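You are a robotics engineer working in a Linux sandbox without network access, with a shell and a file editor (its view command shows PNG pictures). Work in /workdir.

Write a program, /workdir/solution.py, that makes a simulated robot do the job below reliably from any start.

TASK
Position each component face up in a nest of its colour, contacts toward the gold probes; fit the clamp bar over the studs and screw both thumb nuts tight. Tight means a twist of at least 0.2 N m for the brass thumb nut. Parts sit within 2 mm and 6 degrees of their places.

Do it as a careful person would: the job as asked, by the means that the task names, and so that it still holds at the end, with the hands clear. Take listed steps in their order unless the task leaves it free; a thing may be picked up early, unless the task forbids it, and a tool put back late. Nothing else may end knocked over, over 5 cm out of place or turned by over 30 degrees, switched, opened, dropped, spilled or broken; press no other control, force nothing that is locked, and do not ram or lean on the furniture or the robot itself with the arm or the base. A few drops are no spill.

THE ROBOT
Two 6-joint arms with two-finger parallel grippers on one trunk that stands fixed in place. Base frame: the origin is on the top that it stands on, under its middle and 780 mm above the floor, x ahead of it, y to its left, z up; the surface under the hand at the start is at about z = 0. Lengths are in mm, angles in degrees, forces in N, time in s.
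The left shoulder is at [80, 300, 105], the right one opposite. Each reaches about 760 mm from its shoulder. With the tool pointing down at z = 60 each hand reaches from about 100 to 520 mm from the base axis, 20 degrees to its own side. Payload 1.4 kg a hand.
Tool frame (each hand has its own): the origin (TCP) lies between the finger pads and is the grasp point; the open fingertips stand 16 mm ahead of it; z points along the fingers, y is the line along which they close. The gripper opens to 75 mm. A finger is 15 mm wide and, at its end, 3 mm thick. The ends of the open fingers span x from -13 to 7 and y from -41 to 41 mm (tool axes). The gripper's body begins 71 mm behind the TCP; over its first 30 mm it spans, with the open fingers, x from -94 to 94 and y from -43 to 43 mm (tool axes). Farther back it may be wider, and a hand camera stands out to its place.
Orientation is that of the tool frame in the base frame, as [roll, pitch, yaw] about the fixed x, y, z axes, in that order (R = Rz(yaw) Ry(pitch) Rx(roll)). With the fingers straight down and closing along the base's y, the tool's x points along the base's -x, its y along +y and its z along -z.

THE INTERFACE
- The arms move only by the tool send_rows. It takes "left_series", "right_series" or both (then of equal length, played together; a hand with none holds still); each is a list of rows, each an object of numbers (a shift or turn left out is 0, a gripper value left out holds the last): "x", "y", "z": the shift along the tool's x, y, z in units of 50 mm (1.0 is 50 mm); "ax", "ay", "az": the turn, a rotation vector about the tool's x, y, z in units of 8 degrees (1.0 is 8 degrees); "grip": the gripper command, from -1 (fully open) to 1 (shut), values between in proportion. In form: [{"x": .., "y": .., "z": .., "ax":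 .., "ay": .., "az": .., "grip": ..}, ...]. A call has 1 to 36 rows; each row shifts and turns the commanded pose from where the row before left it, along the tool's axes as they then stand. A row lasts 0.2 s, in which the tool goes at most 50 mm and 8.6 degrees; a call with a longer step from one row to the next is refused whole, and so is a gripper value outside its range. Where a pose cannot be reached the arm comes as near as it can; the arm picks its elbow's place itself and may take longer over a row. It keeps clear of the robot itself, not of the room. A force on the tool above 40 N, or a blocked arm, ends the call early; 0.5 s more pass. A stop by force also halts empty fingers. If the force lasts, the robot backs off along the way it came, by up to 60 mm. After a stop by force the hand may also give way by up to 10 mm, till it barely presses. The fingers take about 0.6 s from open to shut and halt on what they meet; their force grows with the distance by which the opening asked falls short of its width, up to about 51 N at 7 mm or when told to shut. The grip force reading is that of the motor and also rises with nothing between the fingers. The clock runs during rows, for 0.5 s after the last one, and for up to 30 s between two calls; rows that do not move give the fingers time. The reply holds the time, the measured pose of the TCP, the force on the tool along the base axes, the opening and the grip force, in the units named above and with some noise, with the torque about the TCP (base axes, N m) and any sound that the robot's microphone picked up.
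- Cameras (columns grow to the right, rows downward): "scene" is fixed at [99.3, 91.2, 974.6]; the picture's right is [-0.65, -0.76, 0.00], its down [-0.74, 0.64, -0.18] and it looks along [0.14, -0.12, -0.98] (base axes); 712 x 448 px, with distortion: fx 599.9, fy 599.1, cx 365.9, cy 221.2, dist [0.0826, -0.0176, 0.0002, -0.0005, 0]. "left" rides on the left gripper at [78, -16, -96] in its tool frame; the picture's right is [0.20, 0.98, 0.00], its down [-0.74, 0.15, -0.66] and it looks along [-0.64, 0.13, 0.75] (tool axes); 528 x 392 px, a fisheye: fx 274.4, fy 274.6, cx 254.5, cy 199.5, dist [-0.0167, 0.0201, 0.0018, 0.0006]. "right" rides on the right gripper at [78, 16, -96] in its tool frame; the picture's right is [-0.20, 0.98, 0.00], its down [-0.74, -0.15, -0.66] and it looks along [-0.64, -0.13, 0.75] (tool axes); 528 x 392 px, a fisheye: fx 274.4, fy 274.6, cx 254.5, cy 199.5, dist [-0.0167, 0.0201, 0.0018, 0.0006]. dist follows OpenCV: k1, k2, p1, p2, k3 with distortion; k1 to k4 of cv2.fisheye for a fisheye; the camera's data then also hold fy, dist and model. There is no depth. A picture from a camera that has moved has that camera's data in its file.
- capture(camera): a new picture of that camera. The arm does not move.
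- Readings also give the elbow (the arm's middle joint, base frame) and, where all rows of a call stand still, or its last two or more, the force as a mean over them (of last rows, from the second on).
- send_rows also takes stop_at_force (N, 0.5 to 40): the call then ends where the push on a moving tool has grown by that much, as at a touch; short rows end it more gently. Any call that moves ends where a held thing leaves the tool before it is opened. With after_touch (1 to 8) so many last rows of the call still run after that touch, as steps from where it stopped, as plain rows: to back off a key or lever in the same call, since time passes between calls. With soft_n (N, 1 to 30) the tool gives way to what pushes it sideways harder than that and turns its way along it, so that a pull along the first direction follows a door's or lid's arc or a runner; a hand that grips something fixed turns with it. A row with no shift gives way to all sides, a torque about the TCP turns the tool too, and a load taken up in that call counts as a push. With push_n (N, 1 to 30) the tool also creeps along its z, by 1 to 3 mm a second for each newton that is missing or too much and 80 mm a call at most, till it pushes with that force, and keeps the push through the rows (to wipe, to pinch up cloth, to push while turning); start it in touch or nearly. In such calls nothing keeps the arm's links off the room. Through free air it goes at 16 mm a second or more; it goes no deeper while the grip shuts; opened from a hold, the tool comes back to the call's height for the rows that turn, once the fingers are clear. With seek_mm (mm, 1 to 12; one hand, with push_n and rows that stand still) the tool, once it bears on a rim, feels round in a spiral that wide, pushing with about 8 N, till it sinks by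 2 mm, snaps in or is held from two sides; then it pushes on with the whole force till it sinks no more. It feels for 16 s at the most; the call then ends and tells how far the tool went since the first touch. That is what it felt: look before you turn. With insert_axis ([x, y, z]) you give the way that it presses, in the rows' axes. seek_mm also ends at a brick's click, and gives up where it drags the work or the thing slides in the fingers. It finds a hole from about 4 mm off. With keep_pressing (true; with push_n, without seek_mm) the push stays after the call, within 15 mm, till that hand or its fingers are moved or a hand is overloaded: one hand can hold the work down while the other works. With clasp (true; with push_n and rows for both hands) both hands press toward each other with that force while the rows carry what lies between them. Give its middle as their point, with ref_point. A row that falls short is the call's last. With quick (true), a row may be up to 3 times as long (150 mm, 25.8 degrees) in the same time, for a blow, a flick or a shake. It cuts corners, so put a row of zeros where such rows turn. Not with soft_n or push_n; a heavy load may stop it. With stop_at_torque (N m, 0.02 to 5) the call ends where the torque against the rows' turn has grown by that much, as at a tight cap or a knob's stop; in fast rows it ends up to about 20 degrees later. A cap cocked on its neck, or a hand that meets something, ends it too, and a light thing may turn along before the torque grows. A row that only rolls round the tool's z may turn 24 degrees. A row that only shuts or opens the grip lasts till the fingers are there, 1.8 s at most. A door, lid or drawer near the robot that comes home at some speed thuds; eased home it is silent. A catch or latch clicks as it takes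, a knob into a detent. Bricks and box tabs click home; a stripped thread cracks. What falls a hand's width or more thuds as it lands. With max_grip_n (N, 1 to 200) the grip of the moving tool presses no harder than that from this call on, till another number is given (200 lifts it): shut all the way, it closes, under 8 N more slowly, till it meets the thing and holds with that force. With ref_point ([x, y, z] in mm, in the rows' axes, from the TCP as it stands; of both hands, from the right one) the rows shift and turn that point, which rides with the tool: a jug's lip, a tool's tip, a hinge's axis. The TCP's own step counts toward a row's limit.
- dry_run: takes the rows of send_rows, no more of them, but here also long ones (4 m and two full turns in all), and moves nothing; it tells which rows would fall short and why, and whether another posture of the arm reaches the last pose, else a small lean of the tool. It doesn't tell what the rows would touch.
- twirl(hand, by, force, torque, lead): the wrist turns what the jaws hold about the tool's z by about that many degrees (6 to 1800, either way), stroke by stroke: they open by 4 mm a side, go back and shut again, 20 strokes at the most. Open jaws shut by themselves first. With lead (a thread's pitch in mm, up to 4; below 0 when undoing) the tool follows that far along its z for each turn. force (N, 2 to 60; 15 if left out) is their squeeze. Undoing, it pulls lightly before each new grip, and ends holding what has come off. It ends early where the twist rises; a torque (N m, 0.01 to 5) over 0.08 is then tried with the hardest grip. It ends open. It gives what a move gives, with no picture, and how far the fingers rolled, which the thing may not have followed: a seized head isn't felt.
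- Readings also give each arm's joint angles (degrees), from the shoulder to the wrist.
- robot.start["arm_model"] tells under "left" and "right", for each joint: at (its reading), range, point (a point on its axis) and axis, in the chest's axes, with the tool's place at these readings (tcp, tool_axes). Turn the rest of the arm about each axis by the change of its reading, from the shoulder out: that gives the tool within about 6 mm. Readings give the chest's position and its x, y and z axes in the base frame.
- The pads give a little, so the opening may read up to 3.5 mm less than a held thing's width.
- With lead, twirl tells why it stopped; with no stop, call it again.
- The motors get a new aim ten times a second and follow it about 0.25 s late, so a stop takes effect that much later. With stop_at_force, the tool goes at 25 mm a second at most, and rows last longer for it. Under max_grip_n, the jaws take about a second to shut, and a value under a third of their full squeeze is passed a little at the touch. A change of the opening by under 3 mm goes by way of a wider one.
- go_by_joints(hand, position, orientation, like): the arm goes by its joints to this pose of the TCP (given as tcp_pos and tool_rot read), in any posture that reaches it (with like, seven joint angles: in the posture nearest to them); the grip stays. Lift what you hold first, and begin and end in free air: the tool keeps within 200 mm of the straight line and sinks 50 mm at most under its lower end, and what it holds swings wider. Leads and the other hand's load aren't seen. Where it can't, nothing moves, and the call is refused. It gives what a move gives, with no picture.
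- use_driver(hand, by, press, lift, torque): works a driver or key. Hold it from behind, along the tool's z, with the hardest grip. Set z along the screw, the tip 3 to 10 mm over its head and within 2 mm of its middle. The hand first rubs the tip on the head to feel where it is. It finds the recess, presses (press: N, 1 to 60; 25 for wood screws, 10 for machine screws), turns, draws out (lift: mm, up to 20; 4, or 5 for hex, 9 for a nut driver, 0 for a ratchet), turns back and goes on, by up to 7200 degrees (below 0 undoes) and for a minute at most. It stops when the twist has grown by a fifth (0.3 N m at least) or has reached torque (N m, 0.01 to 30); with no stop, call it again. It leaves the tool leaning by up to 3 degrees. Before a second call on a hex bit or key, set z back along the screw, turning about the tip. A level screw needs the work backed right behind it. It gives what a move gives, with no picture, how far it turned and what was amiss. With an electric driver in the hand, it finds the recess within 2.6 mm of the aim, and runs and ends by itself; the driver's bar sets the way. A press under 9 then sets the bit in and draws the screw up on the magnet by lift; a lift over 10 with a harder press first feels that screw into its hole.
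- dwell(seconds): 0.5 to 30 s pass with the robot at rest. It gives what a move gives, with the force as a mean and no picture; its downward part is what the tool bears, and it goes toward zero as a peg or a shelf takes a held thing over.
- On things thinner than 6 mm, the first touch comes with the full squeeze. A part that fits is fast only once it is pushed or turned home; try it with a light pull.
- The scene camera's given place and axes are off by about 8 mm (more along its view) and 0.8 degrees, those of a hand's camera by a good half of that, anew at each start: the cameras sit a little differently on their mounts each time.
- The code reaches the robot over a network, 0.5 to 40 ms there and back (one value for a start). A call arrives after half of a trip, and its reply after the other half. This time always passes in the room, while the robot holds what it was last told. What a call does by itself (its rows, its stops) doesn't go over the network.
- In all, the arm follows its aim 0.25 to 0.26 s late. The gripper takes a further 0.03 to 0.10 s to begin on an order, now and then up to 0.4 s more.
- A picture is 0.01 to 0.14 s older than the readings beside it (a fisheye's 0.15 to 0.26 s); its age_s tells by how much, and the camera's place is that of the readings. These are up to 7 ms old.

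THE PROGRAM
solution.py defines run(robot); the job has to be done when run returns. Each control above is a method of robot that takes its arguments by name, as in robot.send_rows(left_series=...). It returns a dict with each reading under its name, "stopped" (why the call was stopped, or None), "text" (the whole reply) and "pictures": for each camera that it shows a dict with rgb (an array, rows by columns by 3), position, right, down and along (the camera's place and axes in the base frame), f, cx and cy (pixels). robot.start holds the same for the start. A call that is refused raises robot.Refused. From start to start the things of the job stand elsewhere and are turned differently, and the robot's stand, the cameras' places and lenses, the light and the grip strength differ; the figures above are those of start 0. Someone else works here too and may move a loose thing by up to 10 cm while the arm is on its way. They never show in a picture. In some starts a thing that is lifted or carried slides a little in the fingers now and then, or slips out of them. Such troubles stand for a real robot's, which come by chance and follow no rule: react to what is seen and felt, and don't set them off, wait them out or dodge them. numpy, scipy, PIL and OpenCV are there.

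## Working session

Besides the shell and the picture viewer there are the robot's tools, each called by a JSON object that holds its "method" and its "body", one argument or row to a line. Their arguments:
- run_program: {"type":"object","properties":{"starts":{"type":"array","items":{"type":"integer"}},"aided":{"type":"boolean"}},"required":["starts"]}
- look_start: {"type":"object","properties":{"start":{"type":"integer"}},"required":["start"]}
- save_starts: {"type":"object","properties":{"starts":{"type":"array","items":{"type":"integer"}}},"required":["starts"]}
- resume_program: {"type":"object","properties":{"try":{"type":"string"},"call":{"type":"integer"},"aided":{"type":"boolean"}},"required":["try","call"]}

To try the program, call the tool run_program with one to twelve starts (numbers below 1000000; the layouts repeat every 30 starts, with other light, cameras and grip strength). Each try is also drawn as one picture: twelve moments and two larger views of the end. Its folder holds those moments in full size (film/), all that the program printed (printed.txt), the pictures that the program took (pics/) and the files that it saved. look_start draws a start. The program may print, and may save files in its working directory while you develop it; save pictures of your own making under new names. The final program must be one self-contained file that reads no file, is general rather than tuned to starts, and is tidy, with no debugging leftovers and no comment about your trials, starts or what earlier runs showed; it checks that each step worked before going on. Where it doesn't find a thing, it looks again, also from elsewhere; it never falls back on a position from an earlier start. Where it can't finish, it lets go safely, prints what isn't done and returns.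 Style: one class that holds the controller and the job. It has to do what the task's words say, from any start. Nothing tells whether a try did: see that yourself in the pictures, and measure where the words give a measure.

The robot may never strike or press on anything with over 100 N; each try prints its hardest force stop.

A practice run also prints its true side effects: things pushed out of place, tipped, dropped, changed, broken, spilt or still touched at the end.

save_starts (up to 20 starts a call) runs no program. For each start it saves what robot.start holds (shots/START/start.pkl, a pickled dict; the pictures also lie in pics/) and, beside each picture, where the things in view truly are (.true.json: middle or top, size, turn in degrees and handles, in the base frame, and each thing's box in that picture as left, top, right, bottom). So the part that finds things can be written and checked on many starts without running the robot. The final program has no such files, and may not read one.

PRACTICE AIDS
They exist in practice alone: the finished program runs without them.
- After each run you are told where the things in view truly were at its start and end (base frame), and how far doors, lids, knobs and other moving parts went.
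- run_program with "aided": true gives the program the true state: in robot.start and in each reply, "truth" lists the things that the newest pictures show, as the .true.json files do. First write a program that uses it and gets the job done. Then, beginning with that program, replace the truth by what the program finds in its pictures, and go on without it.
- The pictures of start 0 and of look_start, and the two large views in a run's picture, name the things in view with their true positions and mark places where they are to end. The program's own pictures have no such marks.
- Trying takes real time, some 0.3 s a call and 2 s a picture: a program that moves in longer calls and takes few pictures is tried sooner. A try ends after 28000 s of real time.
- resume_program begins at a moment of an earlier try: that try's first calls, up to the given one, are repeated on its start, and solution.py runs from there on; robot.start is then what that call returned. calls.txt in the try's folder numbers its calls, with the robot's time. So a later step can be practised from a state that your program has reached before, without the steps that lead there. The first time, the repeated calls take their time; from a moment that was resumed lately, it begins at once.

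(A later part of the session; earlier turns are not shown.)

```bash
cd /workdir && sed -n 275,572p src/d_job.py
```

```text
    def without_lookalikes(self, view, part):
        """For a nut, the view without the other things on the fixture that look like brass."""
        if part.kind != "nut":
            return view
        solids = [corners((NEST[0], 10, 14)) + [x, 29 * np.sign(y), PLATE[2]]
                  for (x, y), colour in zip(NESTS, self.colours) if colour == "yellow"]
        solids += [apply(other.place, hull_points("nut"))
                   for other in self.fitted if other.kind == "nut" and other is not part]
        return masked(view, [apply(self.fixture, solid) for solid in solids], 2)

    def at_fixture(self, frame, margin=0.0):
        """Whether a pose lies over the fixture's plate or within a margin of it."""
        return np.all(np.abs(apply(inv(self.fixture), frame[:3, 3])[:2]) < PLATE[:2] + margin)

    def visible(self, view, part, hint):
        """The poses of the loose parts like this one in a view of the hand's camera."""
        view, length = self.without_lookalikes(view, part), SIZE[part.kind][0]
        guesses = [hint]
        for height in LEVELS if self.at_fixture(hint, 3 * length) else LEVELS[:1]:
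            below = pose(*hint[:2, 3], height, rz=yaw_of(hint))
            guesses += [guess for guess in guess_parts(view, part.kind, part.colour, height) + [below]
                        if height == LEVELS[0] or self.at_fixture(guess, length)]
        fits = [locate(view, part.kind, guess) for guess in guesses if norm((guess - view.pose)[:2, 3]) < 220]
        known, found = [self.fixture @ other.place for other in self.fitted if other.name == part.name], []
        for frame, quality in sorted(fits, key=lambda pair: -pair[1]):
            if quality > 0.5: log("   cand", unpose(frame), round(quality, 2))  # dev
            spots = pixels(view, [each[:3, 3] for each in [frame] + known + found])
            if quality > SURE[part.kind] and np.all(norm(spots[1:] - spots[0], axis=1) > 18):
                found.append(at_rest(view, part.kind, frame))
        return found

    def lookouts(self, part):
        """Poses worth a look for a part: where it was last, what the scene shows, then everywhere."""
        on_fixture = [self.fixture @ pose(x) for x in (-45, 45)]
        if part.pose is not None:
            yield from [part.pose] + (on_fixture if self.at_fixture(part.pose, 30) else [])
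        for fresh in (False, True):
            if fresh:
                self.look_at_scene()
            guesses = [fit_part(self.scene, part.kind, guess, [4, 4, 1, 1, 1, 8])
                       for guess in guess_parts(self.scene, part.kind, part.colour, LEVELS[0])
                       if not self.at_fixture(guess)]
            log("  scene guesses", [(g[:2, 3].round().tolist(), round(float(q), 2)) for g, q in guesses])  # dev
            for guess, quality in sorted(guesses, key=lambda pair: -pair[1]):
                if quality > (0.3 if fresh else 0.6):
                    yield guess
        yield from on_fixture
        for x, y in itertools.product((330, 180), range(-200, 601, 160)):
            yield pose(x, y)

    def find(self, part):
        """Look for a loose part of the right kind and colour. Notes its pose and gives the view."""
        for hint in self.lookouts(part):
            spot = hint[:3, 3]
            if min(distance(arm, spot) for arm in self.arms) > 520:
                continue
            view = self.look_down_on(spot)
            log("  lookout", spot, self.arm.hand)  # dev
            found = self.visible(view, part, hint)
            if found:
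                nearest = min(found, key=lambda frame: norm(frame[:3, 3] - spot))
                if part.pose is None and norm(nearest[:2, 3] - spot[:2]) < 15:
                    # Make the scene camera agree with the hand's around the part.
                    self.scene.pose = pose(*nearest[:2, 3] - spot[:2]) @ self.scene.pose
                part.pose = nearest
                return view
        raise Trouble("it was not found")

    # ---- planning

    def grasps(self, kind, leans=(0,), twists=(0,), shifts=(0,)):
        """The ways to hold a part, each with the tool's pose in the part's frame.

        A twisted grasp or one shifted aside is for parts that lie too near the robot for any other.
        """
        toward_camera = 15.0 if kind == "bar" else 0.0
        return [Record(yaw=yaw, lean=lean, awkward=abs(twist) + abs(shift) / 2,
                       dbg=(yaw, lean, twist, shift),  # dev
                       opening=2 * SIZE[kind][int(yaw % 180 == 0)] + 13 + 0.4 * abs(twist) + 2 * abs(shift),
                       tool=pointing_down(0, 0, GRIP_HEIGHT[kind] + 3 + (kind != "nut") * abs(lean) / 12, yaw + twist)
                       @ pose(toward_camera, shift, ry=lean) @ pose(z=3 - TIP))
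                for yaw in range(0, 360, {"component": 90, "bar": 180, "nut": 30}[kind])
                for lean, twist, shift in itertools.product(leans, twists, shifts)]

    def free_places(self, part):
        return [place for place in part.places
                if all(norm((place - other.place)[:3, 3]) > 1 for other in self.fitted)]

    def missed(self, tool):
        """How often work at about this tool pose has failed."""
        return sum(norm(unpose(inv(miss) @ tool)) < 10 for miss in self.misses)

    def finishes(self, part):
        """The arms and grasps with which a part can be fitted, and the free place for each.

        They are upright ones, unless all of those have failed or are out of reach.
        """
        options = []
        for arm, place, grasp in itertools.product(self.arms, self.free_places(part),
                                                   self.grasps(part.kind, (0, -15, 15))):
            tool = self.fixture @ place @ grasp.tool
            if part.kind == "nut" or grasp.yaw % 180 == 0:
                options.append(Record(arm=arm, place=place, grasp=grasp, tool=tool,
                                      rank=2 * self.missed(tool) + (grasp.lean != 0)))
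        for rank in sorted({option.rank for option in options}):
            found = [option for option in options if option.rank == rank]
            for each in found:
                each.margin = min(20, *(reach_margin(each.arm, pose(z=height) @ each.tool)
                                        for height in (0, ENTRY[part.kind] + 10)))
            found = [each for each in found if each.margin > 3 and self.can_go(each.tool, each.arm)]
            if found:
                return found
        raise Trouble("its place is out of reach")

    def risk_from(self, views):
        """A function that tells how cramped the hand would be at a pose; 0 means plenty of room.

        It counts coming near the bins or the fixture, having the view cut off by a bin, standing low
        in room that no view shows free and, weighted by wary, hanging over big things of unknown height.
        """
        fixture = [corners(PLATE), corners((58, 39, COLLAR_TOP))]
        fixture += [corners((5, 5, STUD_TOP)) + [x, 0, 0] for x in (-STUD_X, STUD_X)]
        fixture += [apply(part.place, hull_points(part.kind)) for part in self.fitted]
        fixture, bins = [apply(self.fixture, solid) for solid in fixture], bin_solids(self.scene)
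        low = low_mask(self.scene, self.ground, fixture + bins)
        sights = [(view, bare_mask(view, self.ground) | view.free - masked(view, fixture).free) for view in views]

        def in_doubt(points):
            hidden = np.all([sample(bare, pixels(view, points)) == 0 for view, bare in sights], 0)
            return np.mean(hidden & (points[:, 2] < CLEAR - 6))

        def risk(tool, opening, wary=0.15):
            fingers, rest = (apply(tool, points) for points in hand_points(opening + 5))
            sight = apply(tool, np.linspace(TIP * UP, UNDERSIDES[-1][0], 12))
            room = min(clearance(np.r_[fingers, rest], fixture), clearance(np.r_[fingers, rest, sight], bins) - 10)
            overhang = np.mean(sample(low, pixels(self.scene, rest)) == 0)
            self.dbg = round(room), round(float(overhang), 2); self.low = low  # dev
            return in_doubt(fingers) + 2 * in_doubt(rest) + max(0, 6 - room) / 25 + wary * overhang

        return risk

    def plan(self, part, view):
        """The best pick: an arm, a grasp, and the finish that suits them if there is one."""
        finishes, risk, picks = self.finishes(part), self.risk_from([view, self.scene]), []
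        plain = self.grasps(part.kind, (0, -15, 15, -23, 23, -30, 30, -46, 46, -70, 70))
        awkward = self.grasps(part.kind, (0, -12, 12, -23, 23), (0, -18, 18, -33, 33), (0, -13, 13))
        for grasps, least_merit in ((plain, -40), (awkward, -np.inf)):
            for arm, grasp in itertools.product(self.arms, grasps):
                tool = part.pose @ grasp.tool
                if 180 - tilt_of(tool) > MOST_LEAN or grasp.opening > FULL_OPENING + 5:
                    continue
                margin = min(reach_margin(arm, tool @ pose(z=-height)) for height in (0, 20))
                if margin < 2.5:
                    continue
                finish = max((each for each in finishes
                              if each.arm is arm and each.grasp.lean == grasp.lean and not grasp.awkward
                              and (part.kind != "component" or each.grasp.yaw == grasp.yaw)),
                             key=lambda each: each.margin, default=None)
                merit = (min(margin, 12) + (20 + finish.margin / 4 if finish else 0) + 8 * (arm is self.arm)
                         - 150 * risk(tool, grasp.opening) - 30 * self.missed(tool)
                         - abs(grasp.lean) / 3 - grasp.awkward - 60 * abs(tool[2, 1]))
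                picks.append(Record(arm=arm, grasp=grasp, finish=finish, finishes=finishes, merit=merit))
                picks[-1].dbg = (arm.hand[0], *grasp.dbg, round(margin), round(float(risk(tool, grasp.opening)), 2), self.dbg, finish and round(finish.margin), round(merit))  # dev
            log("  plan", [p.dbg for p in sorted(picks, key=lambda p: -p.merit)[:4]])  # dev
            for pick in sorted(picks, key=lambda each: -each.merit):
                if pick.merit > least_merit and self.can_go(part.pose @ pick.grasp.tool, pick.arm):
                    log("  chosen", pick.dbg)  # dev
                    return pick
        raise Trouble("it lies where no hand can take it")

    def footprint(self, part, frame, margin=13):
        """Points of the table that a part put down at this pose needs free, with the fingers."""
        return apply(frame, plane_grid(*SIZE[part.kind][:2] + margin, 3))

    def resting_tool(self, part, spot):
        """The tool pose that sets the held part down at a spot, as level as the tool may lean."""
        tool = spot @ inv(part.in_hand)
        excess = max(0.0, 180 - tilt_of(tool) - MOST_LEAN)
        tool = turn_about(spot[:3, 3], unit(np.cross(tool[:3, 2], -UP)), excess) @ tool
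        return pose(z=-apply(tool @ part.in_hand, hull_points(part.kind))[:, 2].min()) @ tool

    def free_spots(self, part, finishes):
        """Bare places for the held part from which it can be taken for one of the finishes."""
        def roomy(tool):
            return risk(tool, 2 * SIZE[part.kind][1] + 13, wary) < 0.12

        bare, risk = bare_mask(self.scene, self.ground), self.risk_from([self.scene])
        middle = (self.tool()[:2, 3] + self.fixture[:2, 3] + [200, 0]) / 3
        grid = sorted((xy for xy in itertools.product(range(130, 400, 15), range(-240, 560, 15))
                       if min(distance(arm, xy) for arm in self.arms) > NEAREST + 15),
                      key=lambda xy: norm(xy - middle))
        for (wary, room), (x, y) in itertools.product(((10, 22), (10, 15), (0.2, 15)), grid):
            choices = []
            for yaw in range(0, 360, 15 if part.kind == "bar" else 30):
                spot = pose(x, y, rz=yaw)
                if not sample(bare, pixels(self.scene, self.footprint(part, spot, room))).all():
                    continue
                tool = self.resting_tool(part, spot)
                margin = reach_margin(self.arm, pose(z=20) @ tool)
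                if margin > 6 and roomy(tool) and (not finishes or any(
                        reach_margin(each.arm, pose(z=20) @ spot @ each.grasp.tool) > 12
                        and roomy(spot @ each.grasp.tool) for each in finishes)):
                    choices.append((margin, spot))
            for _, spot in sorted(choices, key=lambda pair: -pair[0]):
                if self.can_go(self.resting_tool(part, spot)):
                    yield spot
                    break

    # ---- handling

    def track(self, part):
        """Update the pose of a loose part from a new view."""
        view, fits = self.without_lookalikes(self.look(), part), []
        for shift in [np.zeros(3), *circle(6) * 6]:
            fits.append(fit_part(view, part.kind, pose(*shift) @ part.pose, [4, 4, 1.5, 1, 1, 3]))
            if fits[-1][1] > SURE[part.kind]:
                break
        found, quality = max(fits, key=lambda pair: pair[1])
        log("  pick", len(fits), unpose(found), round(quality, 2))  # dev
        if quality < SURE[part.kind] - 0.1:
            raise Trouble("it is no longer where it was seen")
        part.pose = at_rest(view, part.kind, found)

    def pick(self, part, grasp, opening):
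        """Close in on a part under the camera's guidance and grip it."""
        self.misses.append(part.pose @ grasp)
        self.travel(part.pose @ grasp, opening=opening)
        above = SIZE[part.kind][2] - GRIP_HEIGHT[part.kind]
        for height in (above + 16, above + 2, 0.0):
            self.track(part)
            goal = part.pose @ grasp @ pose(z=-height)
            if self.at_fixture(goal) and part.pose[2, 3] > NEST_FLOOR - 3:
                goal[2, 3] = max(goal[2, 3], GUIDE_TOP + TIP + 1)
            if not self.nudge(goal, stride=20.0) or (self.tool() - goal)[2, 3] > (9 if height else 5):
                raise Trouble("the hand did not get to it")
        self.settle(goal, [0.8, 2.0, 0.9, 2, 2, 2])
        if norm((goal - self.tool())[:3, 3]) > 4.5:
            raise Trouble("something is in the way of the hand")
        part.in_hand = inv(grasp)
        part.in_hand[:3, 3] = (inv(self.tool()) @ part.pose)[:3, 3] * [1, 0, 1]
        self.jaws(0.0, max_grip_n=25 if part.kind == "component" else 200)
        log("  width", self.read("gripper_width"), self.read("finger_force"))  # dev
        self.held = part
        self.scene = masked(self.scene, [apply(part.pose, corners(SIZE[part.kind] + [6, 6, 0]))])
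        self.check_hold()
        self.misses.pop()

    def check_hold(self):
        if not -4.0 < self.read("gripper_width") - 2 * SIZE[self.held.kind][1] < 8.0:
            self.release(13.0)
            raise Trouble("it is not in the fingers")

    def along_sight(self, in_hand, deeper):
        """A pose in the hand, moved along the camera's line of sight to lie so much deeper."""
        sight = (in_hand - self.arm.mount)[:3, 3]
        return pose(*sight * deeper / sight[2]) @ in_hand

    def watch(self):
        """See in one picture how the part sits in the hand and where the fixture is.

        That tells too little of a small part's depth and tilt in the fingers, so these are kept.
        """
        view = self.look()
        self.check_hold()
        part, tool, small = self.held, self.tool(), self.held.kind in FACE
        expected, plain, tilt = tool @ part.in_hand, self.without_lookalikes(view, part), 1 if small else 6
        found, quality = fit_part(plain, part.kind, expected, [3, 0.5, 3, 0.5, tilt, 0.5])
        first = quality  # dev
        if quality < SURE[part.kind]:
            starts = [expected @ pose(x, 0, -2, ry=tilt * turn) for x in range(-8, 9, 4) for turn in (-2, 0, 2)]
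            found, quality = max((fit_part(plain, part.kind, start, [3, 1, 3, 2, tilt, 2]) for start in starts),
                                 key=lambda pair: pair[1])
        log("   in hand", unpose(inv(expected) @ found), round(first, 3), round(quality, 3), self.read("gripper_width"))  # dev
        if quality < SURE[part.kind] - 0.1:
            raise Trouble("it has shifted in the fingers")
        found = inv(tool) @ found
        if small:
            was, face = (frame @ pose(z=FACE[part.kind]) for frame in (part.in_hand, found))
            face = self.along_sight(face, (was - face)[2, 3])
            found = pose(*(face - was)[:3, 3]) @ part.in_hand
        part.in_hand, self.seen = found, self.seen_fixture(view)

    def release(self, gap):
        part, self.held = self.held, None
        part.pose = self.tool() @ part.in_hand
        self.jaws(max(2 * SIZE[part.kind][1], self.read("gripper_width")) + gap)

    def put_down(self, part, finishes=()):
        """Set the part in the hand down on a bare spot of the table."""
        self.rise()
        for spot in self.free_spots(part, finishes):
            log("  spot", unpose(spot))  # dev
            tool = self.resting_tool(part, spot)
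            arrived = self.travel(tool)
            self.check_hold()
            view = masked(self.look(), [apply(self.tool() @ part.in_hand, corners(SIZE[part.kind]))], 10)
            spots = pixels(view, self.footprint(part, spot))
```

```bash
cd /workdir && cat src/a_base.py
```

```text
"""Seat six components in the test fixture, fit the clamp bar and tighten both thumb nuts.

Lengths are in mm and angles in degrees. A pose is a 4 x 4 matrix in the world frame: the base
frame, tied to where the scene camera shows the fixture. Each hand is calibrated against the
fixture and its own fingers, and every grasp and fit is then guided by that hand's camera.
A thing's own frame has its origin in the middle of its underside.
"""
import contextlib
import itertools
from types import SimpleNamespace as Record

import cv2
import numpy as np
from numpy.linalg import inv, norm
from scipy.optimize import least_squares
from scipy.spatial.transform import Rotation
from scipy.special import erf

# The fixture: x runs through the studs, the probes stand along y = 0.
PLATE = np.array([91.7, 51.8, 17.5])        # half length, half width, top
NEST = np.array([15.3, 16.3])               # half sizes of a nest block
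NEST_FLOOR, GUIDE_TOP = 26.0, 29.2
NESTS = [(x, y) for x in (-42.0, 0.0, 42.0) for y in (-22.6, 22.6)]
STUD_X, COLLAR_TOP, STUD_TOP = 76.0, 32.6, 57.0

# The loose parts: half length, half width, top. The fingers close along a part's y.
SIZE = {"component": np.array([13.0, 12.0, 6.0]),
        "bar": np.array([88.0, 20.0, 10.0]),
        "nut": np.array([13.0, 13.0, 17.0])}
# On a component, whose contacts lie toward its -x: from x, to x, half width.
LABEL, CONTACT = (-7.1, 12.1, 11.12), (-13.0, -8.55, 1.85)
LABEL_TOP, CONTACT_PITCH = 6.6, 7.0
# The rims of a thumb nut: radius and height.
HUB, HEAD = [(7.0, 0.0), (7.0, 6.0)], [(12.1, 6.0), (12.5, 6.5), (12.5, 16.5), (12.1, 17.0)]
HOLE_RADIUS, BAR_HOLE = 3.1, 3.3

# Colours: range of hue, least saturation, and a typical RGB value.
COLOURS = {"red": (-20, 15, 0.45, (170, 48, 42)),
           "yellow": (40, 62, 0.6, (200, 162, 40)),
           "blue": (205, 240, 0.4, (45, 80, 155)),
           "green": (100, 143, 0.34, (45, 110, 58))}
NEST_COLOURS, BIN_COLOURS = ("red", "yellow", "blue"), ("green", "red")
BIN = np.array([75.0, 50.0, 60.0])          # the bins beside the parts: half length, half width, top

# The +y finger of a shut gripper, in tool axes: three cross-sections from the tip upward.
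FINGER = np.array([[5.9, 0, 13.9], [6.4, 2.7, 14.5], [-4.0, 2.2, 13.0], [-4.6, 0, 13.8],
                   [4.7, 0, -12.1], [6.5, 7.6, -13.3], [-19.0, 7.0, -10.0], [-18.9, 0.3, -1.4],
                   [9.7, 0, -58.0], [6.6, 25.4, -56.0], [-38.0, 18.0, -42.0], [-45.9, 0.3, -42.0]])
# The undersides of the gripper's body and of its camera: middle and half sizes.
UNDERSIDES = [((-44, 0, -62), (50, 45)), ((78, 0, -80), (16, 32))]
TIP = 14.5                                  # fingertips ahead of the TCP
FULL_OPENING = 75.0
STRAIGHT_ELBOW = 20.0                       # the elbow is kept bent beyond this reading
LENS_BLUR = 1.2                             # pixels
UP = np.array([0.0, 0.0, 1.0])


class Trouble(Exception):
    """A step did not work out."""


# ------------------------------------------------------------------------------- geometry

def pose(x=0.0, y=0.0, z=0.0, rx=0.0, ry=0.0, rz=0.0):
    """The pose with this shift and rotation vector."""
    result = np.eye(4)
    result[:3, :3] = cv2.Rodrigues(np.radians([rx, ry, rz]))[0]
    result[:3, 3] = x, y, z
    return result


def unpose(frame):
    """Shift and rotation vector of a pose."""
    return np.r_[frame[:3, 3], Rotation.from_matrix(frame[:3, :3]).as_rotvec(degrees=True)]


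def apply(frame, points):
    return np.asarray(points, float) @ frame[:3, :3].T + frame[:3, 3]


def unit(vectors):
    return vectors / (norm(vectors, axis=-1, keepdims=True) + 1e-12)


def wrap(angle):
    return (angle + 180) % 360 - 180


def yaw_of(frame):
    return np.degrees(np.arctan2(frame[1, 0], frame[0, 0]))


def tilt_of(frame):
    return np.degrees(np.arccos(np.clip(frame[2, 2], -1, 1)))


def between(start, end, share):
    return start @ pose(*unpose(inv(start) @ end) * share)


def corners(size):
    return np.array(list(itertools.product((-size[0], size[0]), (-size[1], size[1]), (0, size[2]))))


def circle(count):
    angles = np.arange(count) * 2 * np.pi / count
    return np.c_[np.cos(angles), np.sin(angles), np.zeros(count)]


def clearance(points, solids):
    """How far points stay from upright convex solids (below 0: how deep they are in one)."""
    ways = np.r_[circle(120), [UP]].T
    reaches = points @ ways
    return min(((reaches - (solid @ ways).max(0)).max(1).min() for solid in solids), default=np.inf)


def longest_run(values, test):
    """The longest stretch of consecutive values that pass a test."""
    return max((list(run) for passed, run in itertools.groupby(values, test) if passed), key=len, default=[])


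def refine(residuals, found, prior, spread, noise, rounds=3, worth=50):
    """Robust Gauss-Newton steps on a pose that is expected within spread of prior.

    All residuals together count as no more than worth independent ones.
    """
    spread = np.asarray(spread, float)
    for _ in range(rounds):
        now = residuals(found)
        slope = np.array([residuals(found @ pose(*step)) - now for step in np.eye(6) * 0.02]) / 0.02
        weighted = slope / (noise ** 2 + now ** 2) * min(1.0, worth / max(len(now), 1))
        pull = weighted @ now + unpose(inv(prior) @ found) / spread ** 2
        found = found @ pose(*-np.linalg.solve(weighted @ slope.T + np.diag(spread ** -2), pull))
    return found


# -------------------------------------------------------------------------------- cameras

def given_pose(picture):
    """The camera's pose as the robot reports it."""
    frame = pose(*picture["position"])
    axes = np.c_[picture["right"], picture["down"], picture["along"]]
    frame[:3, :3] = Rotation.from_matrix(axes).as_matrix()
    return frame


def make_view(picture, frame, balance=1.0):
    """A picture with its pose, its linear light and a mask of the pixels that show the room."""
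    rgb = (np.asarray(picture["rgb"]) / 255 * balance).astype(np.float32)
    free = np.zeros(rgb.shape[:2], np.uint8)
    free[4:-4, 4:-4] = 1
    return Record(lens=picture, pose=frame, rgb=rgb, light=rgb ** 2.2, free=free,
                  on_hand=picture["model"] == "fisheye")


def pixels(view, points):
    """Where world points appear in the picture."""
    lens, k = view.lens, view.lens["dist"]
    x, y, z = np.moveaxis(apply(inv(view.pose), points), -1, 0)
    if view.on_hand:
        radius = np.hypot(x, y) + 1e-9
        angle = np.arctan2(radius, z)
        scale = angle * np.polyval([k[3], k[2], k[1], k[0], 1], angle ** 2) / radius
        u, v = x * scale, y * scale
    else:
        x, y = x / z, y / z
        square = x * x + y * y
        scale = np.polyval([k[4], k[1], k[0], 1], square)
        u = x * scale + 2 * k[2] * x * y + k[3] * (square + 2 * x * x)
        v = y * scale + 2 * k[3] * x * y + k[2] * (square + 2 * y * y)
    return np.stack([lens["f"] * u + lens["cx"], lens["fy"] * v + lens["cy"]], -1)


def rays(view, spots):
    """World directions of the lines of sight through pixels."""
    lens = view.lens
    matrix = np.array([[lens["f"], 0, lens["cx"]], [0, lens["fy"], lens["cy"]], [0, 0, 1]])
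    model = cv2.fisheye if view.on_hand else cv2
    flat = model.undistortPoints(np.array(spots, float).reshape(-1, 1, 2), matrix,
                                 np.array(lens["dist"], float)).reshape(-1, 2)
    return np.c_[flat, np.ones(len(flat))] @ view.pose[:3, :3].T


def on_plane(view, directions, plane):
    """Where lines of sight meet the z = 0 plane of a pose, in that pose's x and y."""
    eye = apply(inv(plane), view.pose[:3, 3])
    directions = directions @ plane[:3, :3]
    return eye[:2] - directions[:, :2] * (abs(eye[2]) / np.minimum(directions[:, 2:] * np.sign(eye[2]), -1e-3))


def sample(image, spots):
    """Interpolated values of an image at pixels."""
    spots = np.asarray(spots, np.float32)
    grid = spots.reshape(len(spots), -1, 2)
    values = cv2.remap(image, grid[..., 0], grid[..., 1], cv2.INTER_LINEAR)
    return values.reshape(spots.shape[:-1] + image.shape[2:])


def plane_grid(half_x, half_y, step):
    x, y = np.meshgrid(np.arange(-half_x, half_x + step / 2, step),
                       np.arange(-half_y, half_y + step / 2, step))
    return np.stack([x, y, np.zeros_like(x)], -1)


def masked(view, solids, margin=3):
    """The view without the pixels that these convex solids cover."""
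    free = view.free.copy()
    for points in solids:
        points = (points[:, None] + points[None]).reshape(-1, 3) / 2
        hull = cv2.convexHull(np.round(pixels(view, points)).astype(np.int32))
        cv2.fillConvexPoly(free, hull, 0)
        cv2.polylines(free, [hull], True, 0, max(2 * margin, 1))
    return Record(**{**vars(view), "free": free})


def brass_mask(rgb):
    """The pixels that show brass, in light or shade, with its glints."""
    warm, blue = np.minimum(rgb[..., 0], rgb[..., 1]), rgb[..., 2]
    brass = ((warm - blue) / np.clip(warm + blue, 0.15, 0.8) > 0.26).astype(np.uint8)
    glints = (warm > 0.75) & (cv2.morphologyEx(blue, cv2.MORPH_TOPHAT, np.ones((15, 15))) > 0.15)
    return cv2.morphologyEx(brass | glints & cv2.dilate(brass, np.ones((9, 9))), cv2.MORPH_CLOSE, np.ones((5, 5)))


def colour_mask(rgb, colour):
    smooth = cv2.GaussianBlur(rgb, (0, 0), 0.7)
    if colour == "brass":
        return brass_mask(smooth)
    low, high, least, _ = COLOURS[colour]
    hue, saturation, value = cv2.split(cv2.cvtColor(smooth, cv2.COLOR_RGB2HSV))
    return (((hue - low) % 360 < high - low) & (saturation > least) & (value > 0.12)).astype(np.uint8)


# ------------------------------------------------------------------------------- outlines
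# An outline is a set of edge points in a thing's frame, each with the edge's direction, the
# direction out of the thing, and the colour weights that fall across it (zeros: any change).

def outline(points, along, outward, weights=(0, 0, 0)):
    return np.stack(np.broadcast_arrays(points, along, outward, weights), 1).astype(float)


def flat_outline(points, outward, weights=(0, 0, 0)):
    return outline(points, np.cross(outward, UP), outward, weights)


def rectangle(centre, half, shares, weights=(0, 0, 0)):
    """Outline of a level rectangle, with points at these shares of each half side."""
    sides = [(np.array(out), np.cross(out, UP)) for out in ((1, 0, 0), (-1, 0, 0), (0, 1, 0), (0, -1, 0))]
    return np.concatenate([
        flat_outline(centre + (out + np.outer(shares, along)) * [half[0], half[1], 0], out, weights)
        for out, along in sides])


def chroma(colour):
    """Colour weights that give this colour a high value and any grey none."""
    typical = (np.array(COLOURS[colour][3]) / 255) ** 2.2
    return unit(typical - typical.mean())


def edge_pixels(view, frame, edges):
    """Pixels of an outline, and its outward normals in the picture."""
    points, along, outward, _ = np.moveaxis(edges, 1, 0)
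    spots = pixels(view, apply(frame, points))
    normals = unit(pixels(view, apply(frame, points + 0.1 * along)) - spots)[:, ::-1] * [1, -1]
    side = ((pixels(view, apply(frame, points + 0.1 * outward)) - spots) * normals).sum(1)
    return spots, normals * np.sign(side)[:, None]


def find_edges(view, spots, normals, weights, reach):
    """Offsets along the normals to the strongest edge within reach, and which are real edges."""
    steps = np.arange(-reach - 1.5, reach + 1.6, 0.5)
    lines = spots[:, None] + steps[:, None] * normals[:, None]
    across = (normals[:, ::-1] * [1, -1])[:, None]
    smooth = cv2.GaussianBlur(view.light, (0, 0), 0.7)
    profile = sum(sample(smooth, lines + shift * across) for shift in (-1, 0, 1)) / 3
    fall, steps = profile[:, :-4] - profile[:, 4:], steps[3:-3]
    score = np.where(weights.any(1)[:, None], (fall * weights[:, None]).sum(-1), norm(fall, axis=-1))
    before, here, after = score[:, :-2], score[:, 1:-1], score[:, 2:]
    strength = here / np.sqrt(profile[:, 3:-3].mean(-1) + 0.005) * ((here >= before) & (here >= after))
    best = np.arange(len(spots)), np.argmax(strength * np.exp(-0.5 * (steps / reach) ** 2), 1)
    bend = np.minimum((before - 2 * here + after)[best], -1e-9)
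    return steps[best[1]] + np.clip(0.25 * (before - after)[best] / bend, -1, 1), strength[best] > 0.035


def fit_outline(view, edges_at, prior, spread, reaches=(8, 4, 2)):
    """Fit a pose to the picture's edges. Gives it with the share and number of points that agree."""
    found = prior
    for reach in reaches:
        edges = edges_at(found)
        spots, normals = edge_pixels(view, found, edges)
        shown = sample(view.free, spots) > 0 if len(edges) else np.zeros(0, bool)
        if shown.sum() < 12:
            return prior, 0.0, 0
        edges, spots, normals = edges[shown], spots[shown], normals[shown]
        offsets, real = find_edges(view, spots, normals, edges[:, 3], reach)
        points, seen, normals = edges[real, 0], (spots + offsets[:, None] * normals)[real], normals[real]

        def residuals(frame):
            return ((pixels(view, apply(frame, points)) - seen) * normals).sum(1)

        found = refine(residuals, found, prior, spread, reach / 5)
    agree = int((np.abs(residuals(found)) < 0.9).sum())
    return found, agree / shown.sum(), agree


# -------------------------------------------------------------------------------- fingers

def finger_solids(opening):
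    """The fingers as four convex pieces, in tool axes."""
    return [(FINGER[first:first + 8] + [0, opening / 2, 0]) * [1, side, 1]
            for side in (-1, 1) for first in (0, 4)]


def hand_points(opening):
    """Points all over the fingers, and points all over the rest of the hand's underside."""
    fingers = [solid[:, None] * share + solid * (1 - share)
               for solid in finger_solids(opening) for share in (0.25, 0.5)]
    rest = [(plane_grid(*half, 10) + middle).reshape(-1, 3) for middle, half in UNDERSIDES]
    return np.reshape(fingers, (-1, 3)), np.concatenate(rest)


def finger_outline(view, tool, opening):
    pieces = []
    for solid in finger_solids(opening):
        seen = apply(inv(view.pose) @ tool, solid)
        hull = cv2.convexHull((seen[:, :2] / seen[:, 2:]).astype(np.float32), returnPoints=False).ravel()
        for a, b in zip(hull, np.roll(hull, -1)):
            if a // 4 != b // 4 or solid[[a, b], 2].min() > 0:
                count = int(norm(solid[b] - solid[a]) / 2.5) + 2
                points = solid[a] + np.outer((np.arange(count) + 0.5) / count, solid[b] - solid[a])
                points = points[points[:, 2] > -40]
                pieces.append(outline(points, unit(solid[b] - solid[a]), unit(points - solid.mean(0)),
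                                      -unit(np.ones(3))))
    return np.concatenate(pieces)


def fit_mount(view, opening):
    """The camera's true pose in the tool frame, from a view posed at its nominal place there."""
    edges = finger_outline(view, np.eye(4), opening)
    normals = edge_pixels(view, np.eye(4), edges)[1]
    shifts = np.array(list(itertools.product(np.arange(-15, 15.1, 1.5), repeat=3)))
    spots = pixels(view, edges[:, 0] + shifts[:, None])
    smooth = cv2.GaussianBlur(view.rgb, (0, 0), 1.0)
    rise = sample(smooth, spots + 2.5 * normals) - sample(smooth, spots - 2.5 * normals)
    start = pose(*shifts[np.clip(rise, -0.03, 0.08).sum((1, 2)).argmax()])
    tool, share, _ = fit_outline(view, lambda frame: finger_outline(view, frame, opening), start,
                                 [5, 5, 5, 0.3, 0.3, 0.3], (6, 3, 2))
    return inv(tool) @ view.pose, share


# -------------------------------------------------------------------------------- fixture

def blobs(view, colour, height):
    """Patches of a colour as they would lie at this height: centre, short and long side, fill."""
    mask = colour_mask(view.rgb, colour) & view.free
    width = 5 if view.on_hand else 3
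    mask = cv2.morphologyEx(mask, cv2.MORPH_OPEN, np.ones((width, width), np.uint8))
    found = []
    for contour in cv2.findContours(mask, cv2.RETR_EXTERNAL, cv2.CHAIN_APPROX_NONE)[0]:
        rim = contour[:, 0] + 0.5 * unit(contour[:, 0] - contour[:, 0].mean(0))
        rim = on_plane(view, rays(view, rim), pose(z=height)).astype(np.float32)
        centre, sides, _ = cv2.minAreaRect(rim)
        found.append(Record(colour=colour, centre=np.array(centre), short=min(sides), long=max(sides),
                            fill=cv2.contourArea(rim) / max(sides[0] * sides[1], 1), contour=contour[:, 0]))
    return found


def spot_fixture(view, near=None, covered=False):
    """The fixture's rough pose from the pattern of its nests, or None.

    Of the two poses that fit, it is the one turned more like near. Covered means that the bar is on.
    """
    centres = np.array([blob.centre for colour in NEST_COLOURS for blob in blobs(view, colour, NEST_FLOOR)
                        if blob.short > (12 if covered else 22) and 25 < blob.long < 52])
    nests, best, least = np.array(NESTS) @ [1, 1.28j if covered else 1j], None, 30.0
    centres = centres.reshape(-1, 2) @ [1, 1j]
    for a, b in itertools.permutations(centres, 2):
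        for first, second in itertools.combinations(nests, 2):
            turn = (b - a) / (second - first)
            if abs(abs(turn) - 1) < 0.15:
                middle = a - turn * first
                miss = np.abs((middle + turn * nests)[:, None] - centres).min(1).clip(max=10).sum()
                if miss < least:
                    best, least = pose(middle.real, middle.imag, rz=np.angle(turn, deg=True)), miss
    if best is not None and near is not None and abs(yaw_of(inv(near) @ best)) > 90:
        return best @ pose(rz=180)
    return best


def align_nests(view, fixture, colours):
    """The fixture's pose, shifted to where the view shows the outer ends of its nests."""
    shifts, patch, score = plane_grid(46, 46, 2).reshape(-1, 1, 3), plane_grid(14, 7, 3.5).reshape(-1, 3), 0
    for (x, y), colour in zip(NESTS, colours):
        points = shifts + apply(fixture, patch + [x, 1.35 * y, GUIDE_TOP])
        score = score + sample(colour_mask(view.rgb, colour), pixels(view, points)).mean(1)
    return pose(*shifts[score >= 0.95 * score.max()].mean((0, 1))) @ fixture


def nest_colours(view, fixture):
    floors = [pixels(view, apply(fixture @ pose(x, y, NEST_FLOOR), plane_grid(9, 9, 3))) for x, y in NESTS]
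    masks = {colour: colour_mask(view.rgb, colour) for colour in NEST_COLOURS}
    return [max(masks, key=lambda colour: sample(masks[colour], floor).sum()) for floor in floors]


def white_balance(view, fixture):
    """Channel gains that make the fixture's plate grey."""
    points = rectangle(PLATE[2] * UP, (78, 46), np.linspace(-1, 1, 15))[:, 0]
    colours = sample(cv2.blur(view.rgb, (3, 3)), pixels(view, apply(fixture, points))) + 1e-3
    return np.clip(np.median(colours.mean(1, keepdims=True) / colours, 0), 0.8, 1.25)


def behind_boxes(points, eye, boxes):
    """Which points are hidden from the eye by boxes, each a lowest and a highest corner."""
    crossings = (np.asarray(boxes, float)[None] - points[:, None, None]) / (eye - points + 1e-9)[:, None, None]
    enter, leave = crossings.min(2).max(-1), crossings.max(2).min(-1)
    return ((leave > enter) & (leave > 0.004)).any(1)


def box(x, y, bottom, size):
    return [[x - size[0], y - size[1], bottom], [x + size[0], y + size[1], bottom + size[2]]]


def fixture_outline(view, frame, colours, loaded):
    """The edges of the plate and the nests that show; loaded lists the boxes of what is on them.

    The top of a wall that faces the camera is easily taken for its foot, so it counts less or not at all.
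    """
    def facing(edges):
        return ((eye - edges[:, 0]) * edges[:, 2]).sum(1) > 2.5

    eye = apply(inv(frame), view.pose[:3, 3])
    plate = rectangle(PLATE[2] * UP, PLATE, np.linspace(-0.95, 0.95, 26))
    pieces = [plate[~facing(plate)], plate[facing(plate)][::3]]
    boxes = [box(0, 0, 0, (60, 4, 29))] + list(loaded)
    for side in (-1, 1):
        boxes += [box(side * STUD_X, 0, 0, (9, 9, COLLAR_TOP + 1)), box(side * STUD_X, 0, 0, (5, 5, STUD_TOP))]
    for (x, y), colour in zip(NESTS, colours):
        boxes += [box(x, y, 0, (*NEST, NEST_FLOOR)), box(x, 0, 27, (9, 10, 4))]
        tops = [rectangle((x, y, GUIDE_TOP), NEST + 0.2, (-0.85, -0.75, 0.75, 0.85), chroma(colour))]
        if all(norm(np.mean(each, 0)[:2] - (x, y)) > 1 for each in loaded):
            tops.append(rectangle((x, y, NEST_FLOOR), NEST, np.linspace(-0.36, 0.36, 7), chroma(colour)))
        lacking = np.eye(3)[np.argmin(COLOURS[colour][3])]
        foot = rectangle((x, y, PLATE[2]), NEST, np.linspace(-0.8, 0.8, 7), -lacking)
        pieces += [top[~facing(top)] for top in tops] + [foot[facing(foot)]]
    edges = np.concatenate(pieces)
    return edges[~behind_boxes(edges[:, 0] + 0.05 * edges[:, 2], eye, boxes)]
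```

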